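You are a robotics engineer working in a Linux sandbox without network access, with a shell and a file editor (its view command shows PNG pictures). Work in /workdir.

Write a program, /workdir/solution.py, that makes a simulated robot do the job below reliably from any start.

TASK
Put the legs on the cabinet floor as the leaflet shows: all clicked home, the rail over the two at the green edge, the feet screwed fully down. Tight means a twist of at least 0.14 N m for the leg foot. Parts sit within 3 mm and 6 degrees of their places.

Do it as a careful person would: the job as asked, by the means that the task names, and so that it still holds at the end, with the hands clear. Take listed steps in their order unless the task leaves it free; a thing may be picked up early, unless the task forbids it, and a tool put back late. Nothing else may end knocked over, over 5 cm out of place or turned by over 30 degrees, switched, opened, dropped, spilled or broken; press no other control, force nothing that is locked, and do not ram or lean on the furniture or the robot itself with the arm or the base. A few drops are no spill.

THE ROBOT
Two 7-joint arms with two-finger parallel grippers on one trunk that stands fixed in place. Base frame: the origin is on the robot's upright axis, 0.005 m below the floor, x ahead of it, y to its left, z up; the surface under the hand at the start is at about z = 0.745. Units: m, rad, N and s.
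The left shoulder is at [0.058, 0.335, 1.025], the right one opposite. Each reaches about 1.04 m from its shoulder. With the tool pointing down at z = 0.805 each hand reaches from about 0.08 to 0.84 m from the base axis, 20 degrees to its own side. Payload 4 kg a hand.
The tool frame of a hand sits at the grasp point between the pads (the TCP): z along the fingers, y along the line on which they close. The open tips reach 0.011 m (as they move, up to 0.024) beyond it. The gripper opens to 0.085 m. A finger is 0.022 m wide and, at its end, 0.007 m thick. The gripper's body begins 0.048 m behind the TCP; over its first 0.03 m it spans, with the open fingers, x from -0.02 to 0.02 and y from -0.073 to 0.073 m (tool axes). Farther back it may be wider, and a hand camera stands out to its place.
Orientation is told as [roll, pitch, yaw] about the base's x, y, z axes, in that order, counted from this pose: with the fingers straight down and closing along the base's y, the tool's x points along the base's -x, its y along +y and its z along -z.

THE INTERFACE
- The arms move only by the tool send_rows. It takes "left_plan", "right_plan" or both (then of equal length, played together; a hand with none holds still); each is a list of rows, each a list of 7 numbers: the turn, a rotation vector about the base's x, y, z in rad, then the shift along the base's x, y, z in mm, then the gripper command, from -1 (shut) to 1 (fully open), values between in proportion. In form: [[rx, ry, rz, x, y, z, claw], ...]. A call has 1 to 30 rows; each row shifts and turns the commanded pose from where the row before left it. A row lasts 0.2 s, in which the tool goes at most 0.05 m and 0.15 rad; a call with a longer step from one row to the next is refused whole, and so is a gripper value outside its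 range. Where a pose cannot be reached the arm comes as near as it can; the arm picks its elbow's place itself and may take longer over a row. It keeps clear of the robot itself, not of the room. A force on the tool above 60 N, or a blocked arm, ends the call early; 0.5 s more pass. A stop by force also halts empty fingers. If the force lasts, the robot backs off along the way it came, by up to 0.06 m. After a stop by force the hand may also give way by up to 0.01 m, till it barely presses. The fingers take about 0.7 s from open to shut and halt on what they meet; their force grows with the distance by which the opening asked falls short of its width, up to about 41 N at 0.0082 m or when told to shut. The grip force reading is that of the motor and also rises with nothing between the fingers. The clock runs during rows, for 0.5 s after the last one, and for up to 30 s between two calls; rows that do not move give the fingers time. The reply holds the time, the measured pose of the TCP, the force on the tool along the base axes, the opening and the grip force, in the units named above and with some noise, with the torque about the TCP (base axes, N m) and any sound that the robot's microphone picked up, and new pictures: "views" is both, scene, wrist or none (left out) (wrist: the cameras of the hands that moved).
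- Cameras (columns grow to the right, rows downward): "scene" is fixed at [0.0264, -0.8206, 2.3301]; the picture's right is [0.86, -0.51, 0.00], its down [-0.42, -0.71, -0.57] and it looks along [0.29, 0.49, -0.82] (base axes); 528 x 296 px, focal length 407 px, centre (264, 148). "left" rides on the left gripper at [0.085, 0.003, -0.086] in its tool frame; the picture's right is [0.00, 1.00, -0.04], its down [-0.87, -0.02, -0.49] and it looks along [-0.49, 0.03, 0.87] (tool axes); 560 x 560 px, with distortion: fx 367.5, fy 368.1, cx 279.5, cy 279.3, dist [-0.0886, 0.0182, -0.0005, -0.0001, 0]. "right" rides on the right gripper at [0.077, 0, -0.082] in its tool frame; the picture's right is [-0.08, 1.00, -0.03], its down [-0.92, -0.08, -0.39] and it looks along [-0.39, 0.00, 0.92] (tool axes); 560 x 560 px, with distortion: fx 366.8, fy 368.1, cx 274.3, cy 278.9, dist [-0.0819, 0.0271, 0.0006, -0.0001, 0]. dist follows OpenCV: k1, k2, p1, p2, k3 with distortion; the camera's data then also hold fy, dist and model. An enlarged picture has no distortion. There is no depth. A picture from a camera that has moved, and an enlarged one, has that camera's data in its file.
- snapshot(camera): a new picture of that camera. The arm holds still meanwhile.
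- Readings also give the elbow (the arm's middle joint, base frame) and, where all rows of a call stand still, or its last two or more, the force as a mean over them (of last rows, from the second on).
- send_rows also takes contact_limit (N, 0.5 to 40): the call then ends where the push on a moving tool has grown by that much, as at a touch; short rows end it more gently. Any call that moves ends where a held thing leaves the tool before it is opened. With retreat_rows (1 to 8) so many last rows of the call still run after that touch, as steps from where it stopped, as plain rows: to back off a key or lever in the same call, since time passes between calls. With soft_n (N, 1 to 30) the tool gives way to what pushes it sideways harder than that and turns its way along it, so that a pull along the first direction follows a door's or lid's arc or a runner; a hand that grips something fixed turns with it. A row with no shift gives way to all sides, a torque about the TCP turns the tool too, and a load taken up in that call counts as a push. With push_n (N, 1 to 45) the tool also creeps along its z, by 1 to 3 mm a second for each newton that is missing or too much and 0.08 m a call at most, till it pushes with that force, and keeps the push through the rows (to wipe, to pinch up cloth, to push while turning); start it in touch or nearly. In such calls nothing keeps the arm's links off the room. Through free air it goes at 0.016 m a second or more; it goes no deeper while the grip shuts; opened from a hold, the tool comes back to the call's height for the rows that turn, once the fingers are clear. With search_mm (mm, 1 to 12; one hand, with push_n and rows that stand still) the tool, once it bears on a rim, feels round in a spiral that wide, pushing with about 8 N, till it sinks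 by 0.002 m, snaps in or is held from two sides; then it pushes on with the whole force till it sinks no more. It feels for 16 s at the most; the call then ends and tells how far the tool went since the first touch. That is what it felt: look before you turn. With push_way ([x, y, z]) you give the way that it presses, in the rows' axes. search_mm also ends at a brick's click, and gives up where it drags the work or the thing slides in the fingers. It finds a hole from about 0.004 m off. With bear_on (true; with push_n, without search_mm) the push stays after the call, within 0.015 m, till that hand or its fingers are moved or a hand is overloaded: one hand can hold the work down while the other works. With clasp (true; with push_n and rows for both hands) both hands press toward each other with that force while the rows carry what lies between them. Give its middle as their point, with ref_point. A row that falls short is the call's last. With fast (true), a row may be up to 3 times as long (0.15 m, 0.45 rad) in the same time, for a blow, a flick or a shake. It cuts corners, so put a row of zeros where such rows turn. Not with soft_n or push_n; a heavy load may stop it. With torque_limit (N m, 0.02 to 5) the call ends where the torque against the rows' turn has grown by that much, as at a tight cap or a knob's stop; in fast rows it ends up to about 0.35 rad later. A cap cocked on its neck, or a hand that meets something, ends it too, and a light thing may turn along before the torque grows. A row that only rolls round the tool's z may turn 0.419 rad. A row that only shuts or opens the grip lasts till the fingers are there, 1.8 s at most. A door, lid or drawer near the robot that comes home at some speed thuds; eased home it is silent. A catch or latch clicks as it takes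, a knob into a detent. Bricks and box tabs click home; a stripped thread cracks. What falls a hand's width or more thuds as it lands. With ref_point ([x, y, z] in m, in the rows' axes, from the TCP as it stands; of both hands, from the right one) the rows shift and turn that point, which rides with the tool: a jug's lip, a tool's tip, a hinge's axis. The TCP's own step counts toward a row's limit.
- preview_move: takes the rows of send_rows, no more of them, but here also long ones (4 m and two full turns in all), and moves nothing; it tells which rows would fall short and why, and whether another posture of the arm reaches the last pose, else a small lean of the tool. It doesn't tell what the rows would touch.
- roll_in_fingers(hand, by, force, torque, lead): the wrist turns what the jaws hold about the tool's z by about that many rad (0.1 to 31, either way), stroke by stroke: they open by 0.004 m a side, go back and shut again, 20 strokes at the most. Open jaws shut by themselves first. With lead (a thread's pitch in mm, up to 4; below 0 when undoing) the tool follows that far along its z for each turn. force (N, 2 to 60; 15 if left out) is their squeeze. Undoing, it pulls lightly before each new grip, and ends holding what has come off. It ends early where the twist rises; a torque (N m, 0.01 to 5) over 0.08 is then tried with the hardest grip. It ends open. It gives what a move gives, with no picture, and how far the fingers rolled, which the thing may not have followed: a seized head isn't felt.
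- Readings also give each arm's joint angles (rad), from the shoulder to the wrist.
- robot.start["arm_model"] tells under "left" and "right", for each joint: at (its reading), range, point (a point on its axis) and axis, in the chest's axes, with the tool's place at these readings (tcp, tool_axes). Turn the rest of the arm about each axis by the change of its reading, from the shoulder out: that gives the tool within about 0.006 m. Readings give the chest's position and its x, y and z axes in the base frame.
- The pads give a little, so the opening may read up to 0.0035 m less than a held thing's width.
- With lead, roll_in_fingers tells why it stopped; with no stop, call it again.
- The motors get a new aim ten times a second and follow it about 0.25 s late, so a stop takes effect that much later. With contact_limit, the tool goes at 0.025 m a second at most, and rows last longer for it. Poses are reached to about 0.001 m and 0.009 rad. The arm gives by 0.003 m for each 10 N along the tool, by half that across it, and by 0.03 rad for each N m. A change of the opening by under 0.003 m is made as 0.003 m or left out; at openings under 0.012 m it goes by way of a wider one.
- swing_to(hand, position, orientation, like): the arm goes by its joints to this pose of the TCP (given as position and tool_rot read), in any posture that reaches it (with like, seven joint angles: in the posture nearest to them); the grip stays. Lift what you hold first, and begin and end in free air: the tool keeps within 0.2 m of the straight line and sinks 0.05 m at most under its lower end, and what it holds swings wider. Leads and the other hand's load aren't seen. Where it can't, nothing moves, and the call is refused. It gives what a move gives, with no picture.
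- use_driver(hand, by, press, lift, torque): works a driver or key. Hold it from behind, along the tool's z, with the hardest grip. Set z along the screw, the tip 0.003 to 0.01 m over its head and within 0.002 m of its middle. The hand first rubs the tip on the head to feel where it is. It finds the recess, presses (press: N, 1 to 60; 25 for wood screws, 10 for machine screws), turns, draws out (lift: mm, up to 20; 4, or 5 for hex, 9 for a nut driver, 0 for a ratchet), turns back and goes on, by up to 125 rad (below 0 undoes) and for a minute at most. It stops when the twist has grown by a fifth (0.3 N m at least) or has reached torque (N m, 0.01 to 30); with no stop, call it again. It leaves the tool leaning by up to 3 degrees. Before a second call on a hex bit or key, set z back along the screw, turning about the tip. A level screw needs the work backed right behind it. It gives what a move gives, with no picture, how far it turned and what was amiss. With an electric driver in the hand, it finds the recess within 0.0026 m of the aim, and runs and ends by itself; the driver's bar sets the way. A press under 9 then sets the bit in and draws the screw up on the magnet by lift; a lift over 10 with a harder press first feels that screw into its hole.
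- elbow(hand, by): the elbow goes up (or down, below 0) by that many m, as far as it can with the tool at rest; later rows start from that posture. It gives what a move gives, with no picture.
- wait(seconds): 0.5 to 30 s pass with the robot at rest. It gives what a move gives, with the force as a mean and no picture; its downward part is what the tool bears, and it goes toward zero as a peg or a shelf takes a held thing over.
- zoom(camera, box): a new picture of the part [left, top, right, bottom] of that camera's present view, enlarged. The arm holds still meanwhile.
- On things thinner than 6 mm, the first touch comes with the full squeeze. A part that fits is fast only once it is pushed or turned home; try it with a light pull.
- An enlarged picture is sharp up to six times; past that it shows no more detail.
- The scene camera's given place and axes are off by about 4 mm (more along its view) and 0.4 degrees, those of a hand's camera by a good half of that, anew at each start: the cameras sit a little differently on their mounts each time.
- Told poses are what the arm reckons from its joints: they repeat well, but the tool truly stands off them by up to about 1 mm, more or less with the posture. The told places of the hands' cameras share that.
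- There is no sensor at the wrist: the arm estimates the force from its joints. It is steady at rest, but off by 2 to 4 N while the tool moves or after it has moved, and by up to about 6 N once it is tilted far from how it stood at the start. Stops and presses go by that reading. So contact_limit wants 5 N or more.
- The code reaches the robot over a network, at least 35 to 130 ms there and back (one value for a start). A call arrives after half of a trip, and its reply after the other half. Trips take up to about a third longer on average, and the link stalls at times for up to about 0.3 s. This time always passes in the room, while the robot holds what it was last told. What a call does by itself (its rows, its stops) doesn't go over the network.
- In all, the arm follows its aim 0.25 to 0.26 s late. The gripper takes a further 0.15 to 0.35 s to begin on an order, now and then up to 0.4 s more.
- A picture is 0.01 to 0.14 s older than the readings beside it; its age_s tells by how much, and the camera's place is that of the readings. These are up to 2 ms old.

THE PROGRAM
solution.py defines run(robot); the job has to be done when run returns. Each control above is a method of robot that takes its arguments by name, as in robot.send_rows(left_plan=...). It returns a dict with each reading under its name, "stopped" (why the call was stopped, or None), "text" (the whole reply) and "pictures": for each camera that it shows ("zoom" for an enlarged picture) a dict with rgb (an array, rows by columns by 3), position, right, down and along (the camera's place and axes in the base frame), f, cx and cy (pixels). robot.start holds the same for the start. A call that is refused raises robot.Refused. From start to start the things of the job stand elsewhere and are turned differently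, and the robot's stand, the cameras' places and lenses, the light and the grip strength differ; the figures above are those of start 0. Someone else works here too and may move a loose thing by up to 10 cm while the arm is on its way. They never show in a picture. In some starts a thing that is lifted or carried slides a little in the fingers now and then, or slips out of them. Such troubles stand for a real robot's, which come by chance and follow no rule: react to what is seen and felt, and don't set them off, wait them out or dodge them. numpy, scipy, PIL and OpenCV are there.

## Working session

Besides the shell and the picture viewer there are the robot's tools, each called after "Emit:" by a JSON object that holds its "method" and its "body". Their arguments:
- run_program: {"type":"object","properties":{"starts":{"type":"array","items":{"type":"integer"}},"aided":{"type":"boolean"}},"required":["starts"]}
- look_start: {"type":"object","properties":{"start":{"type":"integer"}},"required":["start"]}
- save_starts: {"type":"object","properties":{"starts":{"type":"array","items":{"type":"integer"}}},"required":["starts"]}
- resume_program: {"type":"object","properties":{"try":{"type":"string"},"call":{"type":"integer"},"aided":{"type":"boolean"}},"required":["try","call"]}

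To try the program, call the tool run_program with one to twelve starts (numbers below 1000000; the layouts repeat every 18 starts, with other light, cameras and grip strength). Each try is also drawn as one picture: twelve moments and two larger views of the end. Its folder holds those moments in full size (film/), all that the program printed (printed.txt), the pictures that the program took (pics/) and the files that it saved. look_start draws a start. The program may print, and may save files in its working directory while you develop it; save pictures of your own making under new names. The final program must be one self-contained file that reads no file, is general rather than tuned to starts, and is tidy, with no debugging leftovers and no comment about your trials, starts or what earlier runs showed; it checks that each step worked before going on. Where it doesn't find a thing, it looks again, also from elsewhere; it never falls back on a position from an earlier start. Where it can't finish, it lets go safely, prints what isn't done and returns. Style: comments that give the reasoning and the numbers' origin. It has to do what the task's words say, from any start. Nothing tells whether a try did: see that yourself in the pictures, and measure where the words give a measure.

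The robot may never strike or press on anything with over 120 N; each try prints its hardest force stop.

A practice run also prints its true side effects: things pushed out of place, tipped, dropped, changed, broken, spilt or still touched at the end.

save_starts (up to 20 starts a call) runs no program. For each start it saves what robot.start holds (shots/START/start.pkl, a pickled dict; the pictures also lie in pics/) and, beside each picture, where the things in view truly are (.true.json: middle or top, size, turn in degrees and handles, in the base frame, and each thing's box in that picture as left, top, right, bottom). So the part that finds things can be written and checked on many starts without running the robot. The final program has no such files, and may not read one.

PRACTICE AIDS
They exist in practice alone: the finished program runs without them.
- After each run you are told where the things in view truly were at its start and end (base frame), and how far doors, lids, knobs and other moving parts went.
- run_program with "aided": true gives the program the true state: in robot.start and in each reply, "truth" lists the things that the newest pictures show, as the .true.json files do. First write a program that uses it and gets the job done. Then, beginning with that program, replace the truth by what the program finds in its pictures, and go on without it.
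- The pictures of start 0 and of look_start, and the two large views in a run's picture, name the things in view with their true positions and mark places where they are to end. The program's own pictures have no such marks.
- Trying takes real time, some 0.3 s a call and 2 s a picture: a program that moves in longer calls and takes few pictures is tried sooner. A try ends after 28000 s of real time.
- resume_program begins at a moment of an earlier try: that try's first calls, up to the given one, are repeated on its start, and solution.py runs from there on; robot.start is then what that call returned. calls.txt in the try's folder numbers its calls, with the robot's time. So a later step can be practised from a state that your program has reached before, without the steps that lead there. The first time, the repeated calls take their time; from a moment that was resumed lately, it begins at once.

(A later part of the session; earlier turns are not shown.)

```bash
cd /workdir && cat src/40_bench.py src/50_plan.py
```

```text
# -------------------------------------------------------------- the table

ORDER = ("holder", "leg", "rail", "foot")  # the leaflet's steps
PLACES = {"holder": SITES, "leg": SITES, "rail": [(0, SITES[0][1])], "foot": SITES}
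# How a part can rest, from the faces of its hull: (tilt of its axis, turn about
# that axis) in degrees. The second list holds what only a fall brings about.
RESTS = ([("holder", 0, 0), ("leg", 0, 0), ("leg", 86, 90), ("foot", 0, 0)],
         [("holder", 63, 0), ("holder", 107, 0), ("holder", 124, 90), ("holder", 180, 0),
          ("foot", 62, 90), ("foot", 90, 90), ("foot", 180, 0)])
FOUND = 0.4  # share of a thing's edges that has to show; chance gives about a quarter
LIKELY, CERTAIN = 0.6, 0.9  # scores of a fit: a wrong shape reaches about a half


def best_views(views, point, count):
    """The nearest of the views that show the surroundings of a point."""
    around = point + level_grid(0.04, 0.04, 0.02).reshape(-1, 3)
    return sorted(views, key=lambda v: norm(v.eye - point) - v.shows(around).mean())[:count]


class Bench:
    """What is known of the things on the table."""

    def __init__(self, panel_pose, scale, views):
        self.scale, self.shapes = scale, make_shapes(scale)
        self.panel = self.thing("panel", panel_pose)
        self.table = panel_pose[2, 3] - (PANEL_THICKNESS * scale + MAT_THICKNESS) * MM
        # The work area: y away from the robot, x along the table's front edge.
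        self.area = panel_pose @ rise(self.table - panel_pose[2, 3])
        self.area = self.area @ spin(np.pi * (panel_pose[0, 1] < 0))
        self.leaflet, self.mat = [], []  # none or one each
        self.loose = []
        self.placed = set()  # (kind, site) of the parts that sit at their places
        self.fast = set()  # those of them that have clicked home or are tight
        top = apply(panel_pose, level_grid(0.15, 0.1, 0.01).reshape(-1, 3))
        ratios = [(view.colour(top) + 3) / (self.wood(view) + 3) for view in views]
        self.white = np.median(ratios, axis=0)
        self.find_green_edge(views)
        self.find_mat(views)

    def thing(self, kind, pose):
        return Thing(kind, self.shapes[kind], pose)

    def seat(self, kind, site):
        """A part as it sits when it is home."""
        offset = np.array([*site, SEAT[kind]]) * self.scale * MM
        return self.thing(kind, self.panel.pose @ frame(offset))

    def mounted(self):
        return [self.seat(*entry) for entry in sorted(self.placed)]

    def open_sites(self, kind):
        return [site for site in PLACES[kind] if (kind, site) not in self.placed]

    def grounded(self, points):
        """The points, brought to the height of the panel or the table under them."""
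        own = apply(inv(self.panel.pose), points)[..., :2] / (self.scale * MM)
        height = np.where((np.abs(own) < PANEL_HALF).all(-1), self.panel.pose[2, 3], self.table)
        return np.concatenate([points[..., :2], height[..., None]], axis=-1)

    def grid(self, step):
        """Points over the whole top of the table, which is some 1.25 x 0.72 m."""
        return self.grounded(apply(self.area, level_grid(0.68, 0.4, step) + (0, 0.14, 0)))

    def wood(self, view):
        """The table's colour in a view, from both sides of the panel."""
        points = level_grid(0.56, 0.28, 0.01).reshape(-1, 3) + (0, 0.11, 0)
        return view.colour(apply(self.area, points[np.abs(points[:, 0]) > 0.24]))

    def sort_tones(self, views, known=()):
        top = [self.thing("panel top", self.panel.pose)]
        for view in views:
            view.sort_tones(self.wood(view), self.white,
                            hidden=view.cover([*self.leaflet, *self.mounted(), *known]),
                            dark_ground=view.cover(self.mat) & ~view.cover(top))

    def find_mat(self, views):
        """The dark mat under the panel: what is left of the two together when
        all that is narrower than 0.14 m, which is any part, is trimmed off."""
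        self.sort_tones(views)
        grid = apply(self.area, level_grid(0.3, 0.26, 2 * MM) + UP * MAT_THICKNESS * MM)
        under = self.panel.distance(grid) < 5 * MM
        both = np.uint8((chart(views, grid, "dark") > 0.45) | under)
        both = cv2.morphologyEx(both, cv2.MORPH_CLOSE, np.ones((5, 5), np.uint8))
        both = cv2.morphologyEx(both, cv2.MORPH_OPEN, np.ones((71, 71), np.uint8), borderValue=0)
        points = grid[both > 0]
        rim = Piece(points[cv2.convexHull(np.float32(points[:, :2]), returnPoints=False)[:, 0]])
        self.mat = [Thing("mat", Shape([rim], [], []), np.eye(4))]

    def find_green_edge(self, views):
        """Turn the panel's frame so that the green label, 11 mm from an edge, is at -y."""
        label = (level_grid(55, 4, 2).reshape(-1, 3) + (0, 11 - PANEL_HALF[1], 0)) * self.scale * MM

        def greenness(pose):
            points = apply(pose, label)
            colours = [view.colour(points) for view in views if view.shows(points).mean() > 0.3]
            return np.median(np.log(np.add(colours, 3)) @ (-1, 2, -1)) if colours else 0

        self.panel.pose = max(self.panel.pose, self.panel.pose @ spin(np.pi), key=greenness)

    def find_leaflet(self, views):
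        """The leaflet stands on the table, leaning back by 30 degrees."""
        def sheet(position, yaw, scale=1.0):
            pose = frame(position, UP * yaw) @ frame(rotvec=(60 * DEG, 0, 0))
            return Thing("leaflet", leaflet_shape(scale), pose)

        self.leaflet = []
        self.sort_tones(views, [self.panel])
        rough = [sheet((0.8, 0, self.table), yaw) for yaw in np.arange(-120, -59, 6) * DEG]
        found = match_outline(views, rough, 0.025, level_grid(0.2, 0.45, 0.02).reshape(-1, 3))[0][1]
        yaw = np.arctan2(found.pose[1, 0], found.pose[0, 0])
        fine = [sheet(found.pose[:3, 3], yaw + turn, scale)
                for turn in np.arange(-4, 5, 2) * DEG for scale in np.arange(0.925, 1.11, 0.03)]
        score, found = match_outline(views, fine, 0.008,
                                     level_grid(0.03, 0.03, 0.005).reshape(-1, 3))[0]
        self.leaflet = [found] if score > LIKELY - 0.2 else []  # its print reaches near the edge
        note("leaflet", score, found.pose[:3, 3])

    def aloft(self, thing):
        """How far a thing is from resting on the table or the panel; below 0 if sunk in."""
        points = np.maximum(thing.vertices(), (-np.inf, -np.inf, self.panel.middle()[2]))
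        return min(self.panel.distance(points).min(), thing.lowest() - self.table)

    def refine(self, views, thing):
        """Fit a roughly placed part to the views. Returns (score, part); its edges
        and its tone count alike, as either may be poor in some light."""
        def fit(part, *spread):
            motion, found = fit_edges(views, [[part]], frame(part.middle()), spread, spread[0])
            return found, part.at(motion @ part.pose)

        share, thing = fit(thing, 5 * MM, 5 * MM, 3 * MM, 4 * DEG, 4 * DEG, 10 * DEG)
        if thing.tilt() < (3 if thing.kind == "rail" else 5) * DEG:  # within the fit's scatter
            thing.pose = about(thing.middle(), shortest_turn(thing.pose[:3, 2], UP)) @ thing.pose
        resting = thing.set_on(self.grounded(thing.middle()))
        if apart(resting.pose, thing.pose) < 4 * MM:
            thing = resting
        elif self.aloft(thing) < -4 * MM:
            share, thing = fit(resting, 5 * MM, 5 * MM, 0, 0, 0, 5 * DEG)
        doubt = 0.1 * (self.aloft(thing) > 4 * MM)  # seldom does a part lie on another one
        tone = match_outline(views, [thing], 3 * MM)[0][0] if thing.shape.dark else share
        return (tone + share) / 2 - doubt, thing

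    def find_rail(self, views):
        """The rail is told by its edges, since it may have fallen on the panel, which
        is as pale, or on the legs. Returns (score, rail)."""
        step, fits = 3 * MM, []
        for height in np.arange(0, 0.12, 0.012):
            grid = self.grid(step) + UP * height
            edges, pale = (np.float32(chart(views, grid + UP * 9 * MM, tone))
                           for tone in ("edges", "pale"))
            pale, matches = cv2.GaussianBlur(pale, (0, 0), 4) > 0.3, []
            for yaw in turns(2, 180):
                # Both long sides have to show; any straight edge would do for one.
                match = pale * np.minimum(*(
                    cv2.filter2D(edges, -1, half_stencil(self.shapes["rail"], turn, step))
                    for turn in (yaw, yaw + np.pi)))
                pose = self.area @ spin(yaw)
                pose[:3, 3] = grid.reshape(-1, 3)[match.argmax()]
                matches.append((match.max(), pose))
            _, pose = max(matches, key=score_of)
            for tilt in sorted(level_grid(8, 6, 6).reshape(-1, 3) * DEG, key=norm):
                rail = self.thing("rail", pose @ frame(rotvec=tilt))
                fits.append(self.refine(best_views(views, rail.middle(), 6), rail))
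                note("rail", fits[-1][0], max(matches, key=score_of)[0], np.median([m[0] for m in matches]))
                if fits[-1][0] > CERTAIN - 0.1:
                    return fits[-1]
        return max(fits, key=score_of)

    def identify(self, views, spots):
        """The small part that best explains the dark patch over these spots: (score, part).
        The rarer ways to lie are tried only in doubt, and have to fit better."""
        middle = spots.mean(0)
        views = best_views(views, middle + UP * 0.02, 4)
        guesses, results = [], [(0, None)]

        def best_two(kind, tilt, turn):
            yaws = turns(12) if tilt % 180 else turns(12, 180) if kind == "holder" else [0]
            lying = frame(rotvec=(tilt * DEG, 0, 0)) @ spin(turn * DEG)
            things = [self.thing(kind, spin(yaw) @ lying).set_on(middle) for yaw in yaws]
            return match_outline(views, things, 5 * MM, spots - middle)[:2]

        for rests, doubt in ((RESTS[0], 0), (RESTS[1], 0.04), (None, 0.06)):
            fresh = [guess for rest in rests or () for guess in best_two(*rest)]
            guesses = sorted(guesses + fresh, key=score_of, reverse=True)
            least = max(guesses[0][0] - 0.25, LIKELY / 2)
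            things = ([thing for score, thing in fresh if score > least] if rests else
                      [tumble(views, thing) for score, thing in guesses[:8] if score > least])
            fits = [self.refine(views, thing) for thing in things]
            results += [(score - doubt, thing) for score, thing in fits]
            if max(map(score_of, results)) > CERTAIN - doubt:
                break
        note("   ", [(t.kind, round(t.tilt() / DEG), round(float(s), 2)) for s, t in results[1:]])
        return max(results, key=score_of)

    def find_small_parts(self, views):
        """Look for dark patches of a part's size at half a part's height."""
        grid = self.grid(4 * MM)
        dark = chart(views, grid + UP * 0.017, "dark")
        patches = cv2.GaussianBlur(dark, (0, 0), 2) - cv2.GaussianBlur(dark, (0, 0), 12)
        patches *= cv2.GaussianBlur(dark, (0, 0), 2) > 0.6
        found = []
        while patches.max() > 0.4:
            peak = grid[np.unravel_index(patches.argmax(), patches.shape)]
            near = (norm((grid - peak)[..., :2], axis=-1) < 0.06) & (patches > 0.3)
            score, thing = self.identify(views, grid[near])
            note("patch", peak, patches.max(), near.sum(), score, thing and thing.kind)
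            if score > LIKELY and all(norm(thing.middle() - t.middle()) > 0.03 for _, t in found):
                found.append((score, thing))
                near = thing.distance(grid + UP * 0.017) < 0.012
            patches[near | (norm(grid - peak, axis=-1) < 0.01)] = 0
        return found

    def find_parts(self, views):
        """Of each kind, keep the best finds, as many as are still to be placed."""
        self.sort_tones(views)
        found = self.find_small_parts(views)
        if self.open_sites("rail"):
            found.append(self.find_rail(views))
        found.sort(key=score_of, reverse=True)
        self.loose = []
        for kind in ORDER:
            parts = [thing for score, thing in found if score > LIKELY and thing.kind == kind]
            self.loose += parts[:len(self.open_sites(kind))]

    def track_panel(self, views):
        """Fit the panel and all that is fast on it to the views, as it is light and may
        creep on its mat. The shortest shift that explains the pictures is taken."""
        def seats(kind):
            return [self.seat(kind, site) for site in PLACES[kind] if (kind, site) in self.fast]

        holes = [self.thing("holes", self.panel.pose @ frame(np.append(site, 0) * self.scale * MM))
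                 for site in self.open_sites("holder")]
        layers = [seats("foot") + seats("leg") + seats("holder"), [self.panel] + holes]
        unsure = [self.seat(*entry) for entry in self.placed - self.fast]
        views = [view.without(self.loose + unsure + seats("rail")) for view in views]
        fits = [fit_edges(views, layers, self.panel.pose, [shift, shift, 0, 0, 0, shift / 0.3],
                          shift + 2 * MM) for shift in (2 * MM, 6 * MM, 12 * MM)]
        motion, share = next(fit for fit in fits if fit[1] > max(s for _, s in fits) - 0.02)
        note("track panel", (motion @ self.panel.pose - self.panel.pose)[:2, 3] / MM, rotvec_of(motion)[2] / DEG, np.array([s for _, s in fits]))
        if share < FOUND:
            raise Mishap("the panel is no longer where it was")
        self.panel.pose = motion @ self.panel.pose

    def find_panel(self, views):
        """Find the panel again, wherever it may have been pushed."""
        self.mat = []
        self.sort_tones(views)
        found = self.panel
        for reach, step, turn, band in ((0.14, 0.02, 6, 0.025), (0.024, 0.004, 1, 0.007)):
            panels = [found.at(found.pose @ spin(n * turn * DEG)) for n in range(-6, 7)]
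            shifts = level_grid(reach, reach, step).reshape(-1, 3)
            found = match_outline(best_views(views, found.middle(), 6), panels, band, shifts)[0][1]
        self.panel, self.loose = found, []
        self.track_panel(views)
        self.find_mat(views)

    def fit_at_site(self, views, kind, site):
        """Fit a part that is more or less far into its site. Returns the share of
        its edges that show, and its shift from its seat."""
        seat = self.seat(kind, site)
        spread = [0.7 * MM, 0.7 * MM, 3 * MM, 0.5 * DEG, 0.5 * DEG, 0.3 * DEG]
        guesses = [(seat.at(rise(lift * MM) @ seat.pose), spread)
                   for lift in range(2, ENTRY[kind] + 1, 6)]
        share, seen = best_fit(views, guesses, seat.pose)
        note("height", kind, site, share, (seen.middle() - seat.middle()) / MM, _vs(seen))
        note_picture("height", views[0], [seen, self.panel])
        return share, seen.middle() - seat.middle()

    def find_placed(self, views):
        """See which parts sit at their places without being fast yet."""
< truncated lines 270-307 >
...ew])
        share, shift = self.fit_at_site([view.without(self.loose)], kind, site)
        if share < FOUND:
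            raise Mishap(f"the {kind} does not sit at its place")
        return shift


# --------------------------------------------------------------- planning

# Where a part can be gripped, in mm: the width there, the height of the zone's
# middle, the height of a wider ledge under it, the slants (degrees between the
# fingers and the part's axis) that pass its wider places, and the directions
# round the axis if it is not round there. The first zone is the one to press by.
Zone = namedtuple("Zone", "width middle ledge slants sides")
ZONES = {
    "holder": [Zone(43.4, 24, 14, (0, 90), None), Zone(56, 11.5, None, (45, 180), (0, 180)),
               Zone(70, 11.5, None, (45, 180), (90, 270))],
    "leg": [Zone(33, 72, 62, (0, 90), None), Zone(33, 30, None, (75, 150), None)],
    "rail": [Zone(14, 15, 9, (0, 30), (0, 180))],
    "foot": [Zone(55, 28, None, (0, 180), None), Zone(33, 7, None, (105, 180), None)],
}
ROUND = ("leg", "foot")
# Let go like this (compare RESTS), a part tips on toward upright by itself.
TIPPING = [("holder", 20, 0), ("holder", 20, 90), ("foot", 20, 0), ("foot", 78, 0)]
# The most slant with which a part is put straight to its place. A holder's pegs
# leave no room for the doubt that a slanted grip brings.
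MOST_SLANT = {"holder": 16 * DEG, "leg": 70 * DEG, "rail": 31 * DEG, "foot": 31 * DEG}
# play: between an open finger and the part; depth: of the part's axis behind the
# tips; room: left to other things. SNUG is for when nothing else will do.
Fit = namedtuple("Fit", "play depth room")
EASY, SNUG = Fit(7 * MM, 9 * MM, 3 * MM), Fit(4 * MM, 6 * MM, 1 * MM)
HOVER = 0.07  # from here a hand's camera sees all of the part it is about to take

Grip = namedtuple("Grip", "pose zone slant width opening")  # pose: the tool's, in the part's axes
# start: the tool's pose as it grips; goal: the part as it is to be let go;
# site: None where that is only a stop on its way.
Plan = namedtuple("Plan", "cost hand part grip start goal site", defaults=(None, None))


def cost_of(plan):
    return plan.cost


class Planner:
    """Chooses the hand, the part, the grip and the way, by least cost."""

    def __init__(self, bench, hands):
        self.bench, self.hands = bench, hands
        self.dice, self.whim = np.random.default_rng(0), 0.0  # whim varies a plan that failed

    def grip(self, zone, slant=0.0, fit=EASY):
        """A grip that closes along the part's y."""
        size = self.bench.scale * MM
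        width, height = zone.width * size, zone.middle * size
        if zone.ledge:  # the finger's lowest corner stays 2 mm over it
            height = max(height, zone.ledge * size + 2 * MM + fit.depth * np.cos(slant)
                         + PAD_HALF * abs(np.sin(slant)))
        pose = rise(height) @ pitch(slant) @ DOWNWARD @ rise(fit.depth - tip_reach(width))
        return Grip(pose, zone, slant, width, min(width + 2 * fit.play, FULL_GAP))

    def room(self, tools, balls, things):
        """For each tool pose, how far balls that ride with the tool keep from the
        things, and how far from the table."""
        centres = balls[:, :3] @ tools[:, :3, :3].transpose(0, 2, 1) + tools[:, None, :3, 3]
        gaps = np.min([thing.distance(centres) for thing in things], axis=0) - balls[:, 3]
        return gaps.min(1), (centres[..., 2] - balls[:, 3]).min(1) - self.bench.table

    def crowding(self, tools, grip, fit, part):
        """The cost of the hand's nearness to other things as it comes, grips and
        leaves; infinite where it would touch them."""
        balls = gripper_balls(grip.opening, grip.width)
        balls[balls[:, 3] > 0.015, 3] += 2 * fit.room  # the hand's body is known less well
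        balls = np.vstack([balls, balls - (0, 0, HOVER / 2, 0),
                           gripper_balls(FULL_GAP) - (0, 0, HOVER, 0)])
        to_things, to_table = self.room(tools, balls, self.bench.obstacles(but=part))
        return np.where(np.minimum(to_things, to_table) < fit.room, np.inf,
                        ramp(to_things, 0.015, 0) + ramp(to_table, 0.008, 0))

    def picks(self, hand, part, fit):
        """Plans without a goal yet: the ways in which a hand can take a part."""
        up, plans = part.pose[2, :3], []
        # A lying part is reached within a narrow arc only, so its sides are tried closely.
        all_round = turns(15) if abs(up[2]) > 0.9 else np.arctan2(up[1], up[0]) + turns(4)
        for zone, slant in itertools.product(ZONES[part.kind], np.arange(-172.5, 181, 7.5)):
            if not zone.slants[0] <= abs(slant) <= zone.slants[1]:
                continue
            grip = self.grip(zone, slant * DEG, fit)
            sides = np.array(zone.sides) * DEG if zone.sides else all_round
            poses = np.array([spin(side) @ grip.pose for side in sides])
            tools = part.pose @ poses
            costs = hand.strain(tools) + self.whim * self.dice.random(len(tools))
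            costs[tools[:, 2, 2] > -0.4] = np.inf  # too flat to pass over the table
            if part.kind == "leg" and 0 < slant < 40:
                costs += 2  # end on to the camera, its lean in the fingers is hidden
            able = np.flatnonzero(np.isfinite(costs))
            if not len(able):
                continue
            costs[able] += self.crowding(tools[able], grip, fit, part)
            if part.kind in ROUND:  # once held, it is all one from which side it was taken
                plans.append(Plan(costs.min(), hand, part, grip, tools[costs.argmin()]))
            else:
                plans += [Plan(costs[i], hand, part, grip._replace(pose=poses[i]), tools[i])
                          for i in able]
        return [plan for plan in plans if np.isfinite(plan.cost)]

    def top_grip(self, part):
        """A plan to grip a part along its axis, as it sits at its site."""
        grip, plans = self.grip(ZONES[part.kind][0]), []
        for hand in self.hands:
            tools = np.array([hand.leaned(part.pose @ spin(side) @ grip.pose, part.middle())
                              for side in turns(30)])
            lean = angle_between(tools[:, :3, 2], -UP)
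            costs = hand.strain(tools) + self.crowding(tools, grip, SNUG, part) + 50 * lean
            costs += apart(hand.pose(), part.pose)  # rather the hand that is there already
            if np.isfinite(costs.min()) and lean[0] < 8 * DEG:
                plans.append(Plan(costs.min(), hand, part, grip, tools[costs.argmin()]))
        if not plans:
            raise Mishap(f"no hand reaches the {part.kind} from above")
        return min(plans, key=cost_of)

    def way(self, hand, start, goal, gap, load=None, but=None):
        """The lowest route that passes 2 cm clear of everything, or None. A part
        that slips out has the less to fall. Unknown things may have been put in
        the way, so it is never lower than a lying part is high."""
        balls = gripper_balls(gap)
        if load is not None:
            balls = np.vstack([balls, load.balls()])
        things = self.bench.obstacles(but)
        low = min(start[2, 3], goal[2, 3])
        for height in np.arange(low, max(low, self.bench.table + 0.4) + MM, 0.02):
            for straighten in (False, True):
                up, across, down = hand.route(start, goal, height, straighten)
                tools = np.array([start] + up + across + down)
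                if np.isinf(hand.strain(tools[1:], slack=0.3)).any():
                    continue
                to_things, to_table = self.room(tools, balls, things)
                level = slice(len(up), len(up) + len(across) + 1)
                if (to_things[level].min() > 0.02 and to_table[level].min() > 0.055
                        and to_things.min() >= min(0, to_things[0], to_things[-1]) - 2 * MM):
                    return list(tools[1:])
        return None

    def pair(self, picks, goals, goal_costs, fit, site=None):
        """The cheapest pairings of one hand's picks of one part with goal poses, each
        with another pick, since the way to a pick may yet prove to be barred."""
        if not picks:
            return []
        hand, part = picks[0].hand, picks[0].part
        tools = goals[None] @ np.array([pick.grip.pose for pick in picks])[:, None]
        costs = hand.strain(tools) + np.array([pick.cost for pick in picks])[:, None] + goal_costs
        cheapest = np.argsort(costs, axis=None)[:min(150, np.isfinite(costs).sum())]
        pairs, plans = list(zip(*np.unravel_index(cheapest, costs.shape))), {}
        for zone in ZONES[part.kind]:
            some = [(i, j) for i, j in pairs if picks[i].grip.zone is zone]
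            if not some:
                continue
            which = tuple(zip(*some))
            costs[which] += self.crowding(tools[which], picks[some[0][0]].grip, fit, part)
            for i, j in some:
                if costs[i, j] < (plans[i].cost if i in plans else np.inf):
                    goal = part.at(goals[j])
                    plans[i] = picks[i]._replace(cost=costs[i, j], goal=goal, site=site)
        return sorted(plans.values(), key=cost_of)[:4]

    def can_carry(self, plan):
        return self.way(plan.hand, plan.start, self.before_goal(plan), plan.grip.width,
                        plan.part.at(inv(plan.grip.pose)), plan.part)

    def is_feasible(self, plan):
        return (self.way(plan.hand, plan.hand.rest, self.before_part(plan), FULL_GAP)
                and self.can_carry(plan))

    def before_part(self, plan):
        """Where the open hand stops for a look at the part."""
        return plan.hand.leaned(plan.start @ rise(-HOVER), plan.part.middle())

    def before_goal(self, plan):
        """Where the hand stops for a look: its camera then sees the goal past the part."""
        lift = 0.035 + (ENTRY[plan.part.kind] * self.bench.scale * MM if plan.site else 0.02)
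        return plan.hand.leaned(rise(lift) @ plan.goal.pose @ plan.grip.pose)

    def direct_plan(self, parts, fit):
        """A plan that takes one of the parts straight to a site. The sites that
        only one hand reaches go first, so that no part need change hands for them."""
        plans = []
        for part, hand in itertools.product(parts, self.hands):
            kind = part.kind
            picks = [p for p in self.picks(hand, part, fit)
                     if p.grip.zone is ZONES[kind][0] and abs(p.grip.slant) < MOST_SLANT[kind]]
            for site in self.bench.open_sites(kind):
                seat = self.bench.seat(kind, site).pose
                goals = np.array([seat @ spin(yaw) for yaw in turns(15 if kind in ROUND else 180)])
                remoteness = max(norm(seat[:3, 3] - other.shoulder) for other in self.hands)
                plans += self.pair(picks, goals, -20 * remoteness, fit, site)
        return next(filter(self.is_feasible, sorted(plans, key=cost_of)[:30]), None)

    def free_spots(self, part, hand):
        """Places on the panel or the bare table, well in from its edges, where a part
        can be set down: (cost, place). Near an open site and roomy is cheap."""
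        bench = self.bench
        spots = apply(bench.area, level_grid(0.48, 0.18, 0.03).reshape(-1, 3) + (0, 0.09, 0))
        spots = bench.grounded(spots)
        rims = bench.grounded(spots[:, None] + level_grid(0.06, 0.06, 0.06).reshape(-1, 3))
        others = [thing for thing in bench.obstacles(but=part) if thing is not bench.panel]
        gaps = [thing.distance(spots + UP * 0.04) for thing in others]
        room = np.min([np.ones(len(spots)), *gaps], axis=0)
        seats = [bench.seat(part.kind, site).pose[:2, 3] for site in bench.open_sites(part.kind)]
        costs = 5 * norm(spots[:, None, :2] - seats, axis=2).min(1) + 2 * ramp(room, 0.1, 0.05)
        costs[(np.ptp(rims[..., 2], axis=1) > 0) | (room < 0.05)
              | (norm(spots - hand.shoulder, axis=1) > 0.85)] = np.inf
        chosen = []
        while len(chosen) < 6 and np.isfinite(costs).any():
            chosen.append((costs.min(), spots[costs.argmin()]))
            costs[norm(spots - chosen[-1][1], axis=1) < 0.08] = np.inf
        return chosen

    def resting_plans(self, picks, fit):
        """Plans that set a part down on a free spot, as near upright as may be."""
        if not picks:
            return []
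        hand, part = picks[0].hand, picks[0].part
        rests = {(tilt, turn) for kind, tilt, turn in RESTS[0] + RESTS[1] + TIPPING
                 if kind == part.kind or tilt == 0}
        lying = [part.at(frame(rotvec=(way * DEG, 0, 0)) @ spin(turn * DEG)).set_on(np.zeros(3))
                 for tilt, turn in rests if tilt * DEG < part.tilt() + 0.3 for way in {tilt, -tilt}]
        poses = np.array([spin(yaw) @ thing.pose for thing in lying for yaw in turns(15)])
        others = [t for t in self.bench.obstacles(but=part) if t is not self.bench.panel]
        plans = []
        for spot_cost, spot in self.free_spots(part, hand):
            goals = frame(spot) @ poses
            # A lying part is taken from its top end, which had better point at the arm.
            away = poses[:, :3, 2] @ unit((spot - hand.shoulder) * (1, 1, 0))
            costs = spot_cost + 4 * angle_between(poses[:, :3, 2], UP) + 2 * away
            if others:
                costs[self.room(goals, part.at(np.eye(4)).balls(), others)[0] < 0.015] = np.inf
            plans += self.pair(picks, goals, costs, fit)
        return plans

    def relay_plan(self, parts, fit):
        """A plan that brings one of the parts to where it can be taken better."""
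        plans = [plan for part, hand in itertools.product(parts, self.hands)
                 for plan in self.resting_plans(self.picks(hand, part, fit), fit)]
        fallback = None
        for plan in itertools.islice(filter(self.is_feasible, sorted(plans, key=cost_of)), 12):
            was, plan.part.pose = plan.part.pose, plan.goal.pose
            sequel = self.direct_plan([plan.part], EASY)
            plan.part.pose = was
            if sequel:
                return plan
            fallback = fallback or plan
        return fallback

    def next_plan(self, kind):
        """Straight to a site if that can be; else by a stop; else clear the way first."""
        parts = [thing for thing in self.bench.loose if thing.kind == kind]
        if not parts:
            raise Mishap(f"no {kind} is to be seen")
        for fit in (EASY, SNUG):
            plan = self.direct_plan(parts, fit) or self.relay_plan(parts, fit)
            if plan:
                return plan
        in_the_way = [thing for thing in self.bench.loose if thing.kind != kind
                      and min(part.distance(thing.vertices()).min() for part in parts) < 0.03]
        plan = self.relay_plan(in_the_way, SNUG)
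        if not plan:
            raise Mishap(f"no {kind} can be taken")
        return plan
```

```bash
cd /workdir && cat runs/023_start1008/printed.txt; ls runs/023_start1008 runs/023_start1008/pics | head -30; ls runs/023_start1008/pics | wc -l; grep -c . runs/023_start1008/calls.txt; cat tmp/off.py tmp/show.py
```

```text
Looking again, because the foot does not sit at its place.
Looking again, because the foot does not sit at its place.
Looking again, because the foot does not sit at its place.
Looking again, because the foot does not sit at its place.
Looking again, because the foot does not sit at its place.
Looking again, because the foot does not sit at its place.
Looking again, because the foot does not sit at its place.
Looking again, because the foot does not sit at its place.
Not done: the foot at (-125, -90) mm from the panel's middle.
Not done: the foot at (125, -90) mm from the panel's middle.
Not done: the foot at (125, 90) mm from the panel's middle.
Not done: the last check at (-125, -90) mm from the panel's middle.
Not done: the last check at (125, -90) mm from the panel's middle.
Not done: the last check at (-125, 90) mm from the panel's middle.
Not done: the last check at (125, 90) mm from the panel's middle.
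runs/023_start1008:
calls.txt
film
film.png
pics
printed.txt
solution.py

runs/023_start1008/pics:
000_left.json
000_left.png
000_right.json
000_right.png
000_scene.json
000_scene.png
001_left.json
001_left.png
002_right.json
002_right.png
008_left.json
008_left.png
012_left.json
012_left.png
014_left.json
014_left.png
017_left.json
017_left.png
019_left.json
019_left.png
022_left.json
472
777
import glob,pickle,sys,time
for f in sorted(glob.glob('/workdir/src/[0-8]*.py')): exec(compile(open(f).read(),f,'exec'))
np.set_printoptions(suppress=True,precision=3,linewidth=200)
def data(s):
    return pickle.load(open(sorted(glob.glob(f'/workdir/runs/*_start{s}/data.pkl'))[-1],'rb'))
def mosaic(ims,cols,out='/workdir/tmp/a.png'):
    ims=list(ims)
    while len(ims)%cols: ims.append(ims[0]*0)
    cv2.imwrite(out,np.vstack([np.hstack(ims[i:i+cols]) for i in range(0,len(ims),cols)]))
def setup(s):
    d=data(s); p,sc,C=pickle.load(open(f'/workdir/tmp/cal{s}.pkl','rb'))
    if p[0,1]<0: p=p@spin(np.pi)
    return d,p,sc,[View(*a,C[a[1]]) for a in d['cal']],[View(*a,C[a[1]]) for a in d['sur']]
VERB=False
def note(*a):
    if VERB: print(*[np.round(x,3) if isinstance(x,(float,np.ndarray,np.floating)) else x for x in a])
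NAMES={'knock-in leg holder':'holder','cabinet leg':'leg','leg foot':'foot','plinth rail':'rail'}
def compare(loose,truth):
    out=[]; T=[t for t in truth if t['name'] in NAMES]; used=set()
    for t in T:
        k=NAMES[t['name']]; c=[x for x in loose if x.kind==k]
        if not c: out.append(f'MISSING {k} {t["centre"]}'); continue
        x=min(c,key=lambda x:norm(x.middle()-t['centre'])); e=(x.middle()-t['centre'])*1000
        if norm(e)>15: out.append(f'MISSING {k} {t["centre"]}'); continue
        if id(x) in used: continue
        used.add(id(x)); dy=''
        if k in('holder','rail'): dy='|%.0f'%((np.degrees(np.arctan2(x.pose[1,0],x.pose[0,0]))-t['yaw']+90)%180-90)
        if abs(x.tilt()/DEG-t['tilt'])>2: dy+='|T%.0f'%(x.tilt()/DEG-t['tilt'])
        out.append('%s(%.0f,%.0f,%.0f%s)'%(k[0],*e,dy))
    out+=[f'EXTRA {x.kind} {x.middle()}' for x in loose if id(x) not in used]
    return ' '.join(out).replace('-0,','0,').replace('-0)','0)').replace('-0|','0|')
def draw(v,things,centre=None,half=60,size=300,tone=None):
    c=v.project(things[0].middle() if centre is None else centre); k=size/(2*half)
    M=np.array([[k,0,size/2-k*c[0]],[0,k,size/2-k*c[1]]])
    src=v.rgb[:,:,::-1] if tone is None else np.dstack([v.tones[tone][...,0]]*2+[255-v.tones[tone][...,1]])
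    im=cv2.warpAffine(np.ascontiguousarray(src),M,(size,size),flags=cv2.INTER_CUBIC)
    for t in things:
        P,N,D=outline(v,[[t]],0.003)
        if len(P):
          for a,b,d in zip(v.project(P)@M[:,:2].T+M[:,2],v.project(P+N*0.002)@M[:,:2].T+M[:,2],D):
            if abs(a).max()<1e4: cv2.circle(im,tuple((a*16).astype(int)),12,(0,0,255) if d else (0,255,0),-1,cv2.LINE_AA,4)
    return im
def note_picture(*a): pass
def note_views(*a): pass
def note_parts(*a): pass
def unpack(d):
    v=View.__new__(View); v.__dict__.update(d); v.rgb=cv2.imdecode(d['rgb'],-1); v.clear=cv2.imdecode(d['clear'],-1); v.tones={}; return v
def mkbench(d):
    b=Bench.__new__(Bench); b.__dict__.update(d); b.shapes=make_shapes(b.scale); b.panel=b.thing('panel',d['panel'])
    b.loose=[b.thing(*x) for x in d['loose']]; b.leaflet=[Thing('leaflet',leaflet_shape(s),p) for s,p in d['leaflet']]
    b.mat=[Thing('mat',Shape([Piece(v)],[],[]),np.eye(4)) for v in d['mat']]; return b
def load(run,n):
    f=glob.glob(f'/workdir/runs/{run}/d{n:03d}_*.pkl')[0]; d=pickle.load(open(f,'rb'))
    if 'white' not in d[-1]:
        d1=pickle.load(open(f'/workdir/runs/{run}/d001_survey.pkl','rb')); b=mkbench(d1[1]); top=apply(b.panel.pose, level_grid(0.15, 0.1, 0.01).reshape(-1, 3))
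        d[-1]['white']=np.median([(v.colour(top)+3)/(b.wood(v)+3) for v in map(unpack,d1[0][:10])],0)
    if isinstance(d[0],list): return [unpack(v) for v in d[0]],mkbench(d[1])
    b=mkbench(d[2]); return unpack(d[0]),[b.thing(*x) for x in d[1]],b
def holes_of(b): return [b.thing("holes", b.panel.pose @ frame(np.append(site, 0) * b.scale * MM)) for site in b.open_sites("holder")]
def full(v,things,size=560,box=None):
    box=box or (0,0,560); k=size/box[2]; M=np.array([[k,0,-k*box[0]],[0,k,-k*box[1]]],float)
    im=cv2.warpAffine(np.ascontiguousarray(v.rgb[:,:,::-1]),M,(size,size),flags=cv2.INTER_CUBIC)
    for t in things:
        P,N,D=outline(v,[[t]],0.002)
        if len(P):
          for a,d in zip(v.project(P)@M[:,:2].T+M[:,2],D):
            if abs(a).max()<1e4: cv2.circle(im,tuple((a*16).astype(int)),12,(0,0,255) if d else (0,255,0),-1,cv2.LINE_AA,4)
    return im
def note_load(*a): pass
def _vs(t): return ''
class FR:
    class Refused(Exception): pass
    def __init__(s,st): s.start=st
    def snapshot(s,camera): return {'pictures':s.start['pictures']}
def mkhands(s):
    st=pickle.load(open(f'/workdir/shots/{s%36}/start.pkl','rb')); link=Link(FR(st)); return [Hand(link,n) for n in ('left','right')]
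exec(open('/workdir/tmp/off.py').read())
ims=[]
for a in sys.argv[1:]:
    r,ns=a.split(':')
    for n in ns.split(','):
        v,T,b=load(r,int(n)); ims.append(full(v,T+holes_of(b),500))
mosaic(ims,min(len(ims),3))
```

```bash
cd /workdir && sed -n 255,313p src/40_bench.py; tail -130 runs/023_start1008/calls.txt | cut -c1-160 | head -90
```

```text
    def fit_at_site(self, views, kind, site):
        """Fit a part that is more or less far into its site. Returns the share of
        its edges that show, and its shift from its seat."""
        seat = self.seat(kind, site)
        spread = [0.7 * MM, 0.7 * MM, 3 * MM, 0.5 * DEG, 0.5 * DEG, 0.3 * DEG]
        guesses = [(seat.at(rise(lift * MM) @ seat.pose), spread)
                   for lift in range(2, ENTRY[kind] + 1, 6)]
        share, seen = best_fit(views, guesses, seat.pose)
        note("height", kind, site, share, (seen.middle() - seat.middle()) / MM, _vs(seen))
        note_picture("height", views[0], [seen, self.panel])
        return share, seen.middle() - seat.middle()

    def find_placed(self, views):
        """See which parts sit at their places without being fast yet."""
        self.placed = set(self.fast)
        for kind in [kind for kind in ORDER if self.open_sites(kind)][:1]:
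            for site in self.open_sites(kind):
                nearest = best_views(views, self.seat(kind, site).middle(), 6)
                share, shift = self.fit_at_site(nearest, kind, site)
                # More than the usual share is asked, as an empty site has edges too.
                if share > FOUND + 0.12 and norm(shift[:2]) < 3 * MM:
                    self.placed.add((kind, site))

    def obstacles(self, but=None):
        things = [self.panel, *self.leaflet, *self.mounted(), *self.loose]
        return [thing for thing in things
                if but is None or thing.kind != but.kind or apart(thing.pose, but.pose) > 0.025]

    def look_again(self, view, part):
        """How a loose part has shifted and turned on the table since it was last seen."""
        view = view.without(thing for thing in self.loose if thing is not part)
        self.sort_tones([view])
        shows_turn = part.kind == "holder" or part.tilt() > 0.3
        turned = [part.at(about(part.middle(), UP * turn * DEG) @ part.pose)
                  for turn in ((0, -6, 6, -12, 12) if shows_turn else [0])]
        shifts = level_grid(0.021, 0.021, 3 * MM).reshape(-1, 3)
        _, found = match_outline([view], turned, 4 * MM, shifts)[0]
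        # Its shadow may have drawn the outline aside, so the edges are tried all round.
        near = sorted(level_grid(4 * MM, 4 * MM, 4 * MM).reshape(-1, 3), key=norm)
        guesses = [part] + [found.at(frame(shift) @ found.pose) for shift in near]
        share, found = best_fit([view], [(guess, [2 * MM, 2 * MM, 0, 0, 0, 4 * DEG])
                                         for guess in guesses], frame(found.middle()))
        motion = found.pose @ inv(part.pose)
        note("look again", part.kind, share, (apply(motion, part.middle()) - part.middle()) / MM, rotvec_of(motion)[2] / DEG)
        note_picture("again", view, [part.at(motion @ part.pose)])
        if share < FOUND:
            raise Mishap(f"the {part.kind} is no longer where it was")
        return motion

    def look_at_site(self, view, kind, site):
        """Where a part at its site is seen to sit, as a shift from its seat."""
        self.track_panel([view])
        share, shift = self.fit_at_site([view.without(self.loose)], kind, site)
        if share < FOUND:
            raise Mishap(f"the {kind} does not sit at its place")
        return shift


648 1315.9 s send_rows
649 1316.0 s snapshot
650 1317.2 s send_rows
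651 1317.9 s send_rows
652 1318.0 s snapshot
653 1319.6 s send_rows
654 1319.7 s snapshot
655 1353.0 s send_rows
656 1354.4 s swing_to
657 1357.3 s send_rows
658 1357.4 s snapshot
659 1361.0 s send_rows
660 1361.8 s swing_to
661 1368.3 s send_rows
662 1370.7 s send_rows
663 1371.4 s send_rows
664 1371.5 s snapshot
665 1374.2 s send_rows
666 1374.3 s snapshot
667 1377.0 s send_rows
668 1377.1 s snapshot
669 1379.9 s send_rows
670 1379.9 s snapshot
671 1383.4 s send_rows
672 1383.5 s snapshot
673 1387.1 s send_rows
674 1387.1 s snapshot
675 1388.9 s send_rows
676 1389.0 s snapshot
677 1391.1 s send_rows
678 1391.8 s send_rows
679 1391.9 s snapshot
680 1394.2 s send_rows
681 1395.9 s send_rows
682 1395.9 s snapshot
683 1397.4 s send_rows
684 1397.5 s snapshot
685 1399.9 s send_rows
686 1401.4 s send_rows
687 1401.4 s snapshot
688 1403.4 s send_rows
689 1404.8 s swing_to
690 1409.4 s send_rows
691 1409.4 s snapshot
692 1412.2 s send_rows
693 1412.2 s snapshot
694 1414.9 s send_rows
695 1415.7 s send_rows
696 1415.7 s snapshot
697 1418.3 s send_rows
698 1418.4 s snapshot
699 1421.5 s send_rows
700 1421.5 s snapshot
701 1426.3 s send_rows
702 1427.1 s send_rows
703 1427.1 s snapshot
704 1428.7 s send_rows
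705 1428.8 s snapshot
706 1430.9 s send_rows
707 1430.9 s snapshot
708 1432.7 s send_rows
709 1432.7 s snapshot
710 1434.8 s send_rows
711 1434.9 s snapshot
712 1436.8 s send_rows
713 1436.9 s snapshot
714 1470.0 s send_rows
715 1471.7 s swing_to
716 1474.7 s send_rows
717 1474.7 s snapshot
718 1478.5 s send_rows
719 1479.2 s swing_to
720 1485.8 s send_rows
721 1487.3 s send_rows
722 1488.1 s send_rows
723 1488.2 s snapshot
724 1490.9 s send_rows
725 1491.0 s snapshot
726 1493.8 s send_rows
727 1493.8 s snapshot
728 1496.6 s send_rows
729 1496.6 s snapshot
730 1499.4 s send_rows
731 1499.5 s snapshot
732 1503.1 s send_rows
733 1503.2 s snapshot
734 1505.0 s send_rows
735 1505.0 s snapshot
736 1506.2 s send_rows
737 1506.3 s snapshot
```

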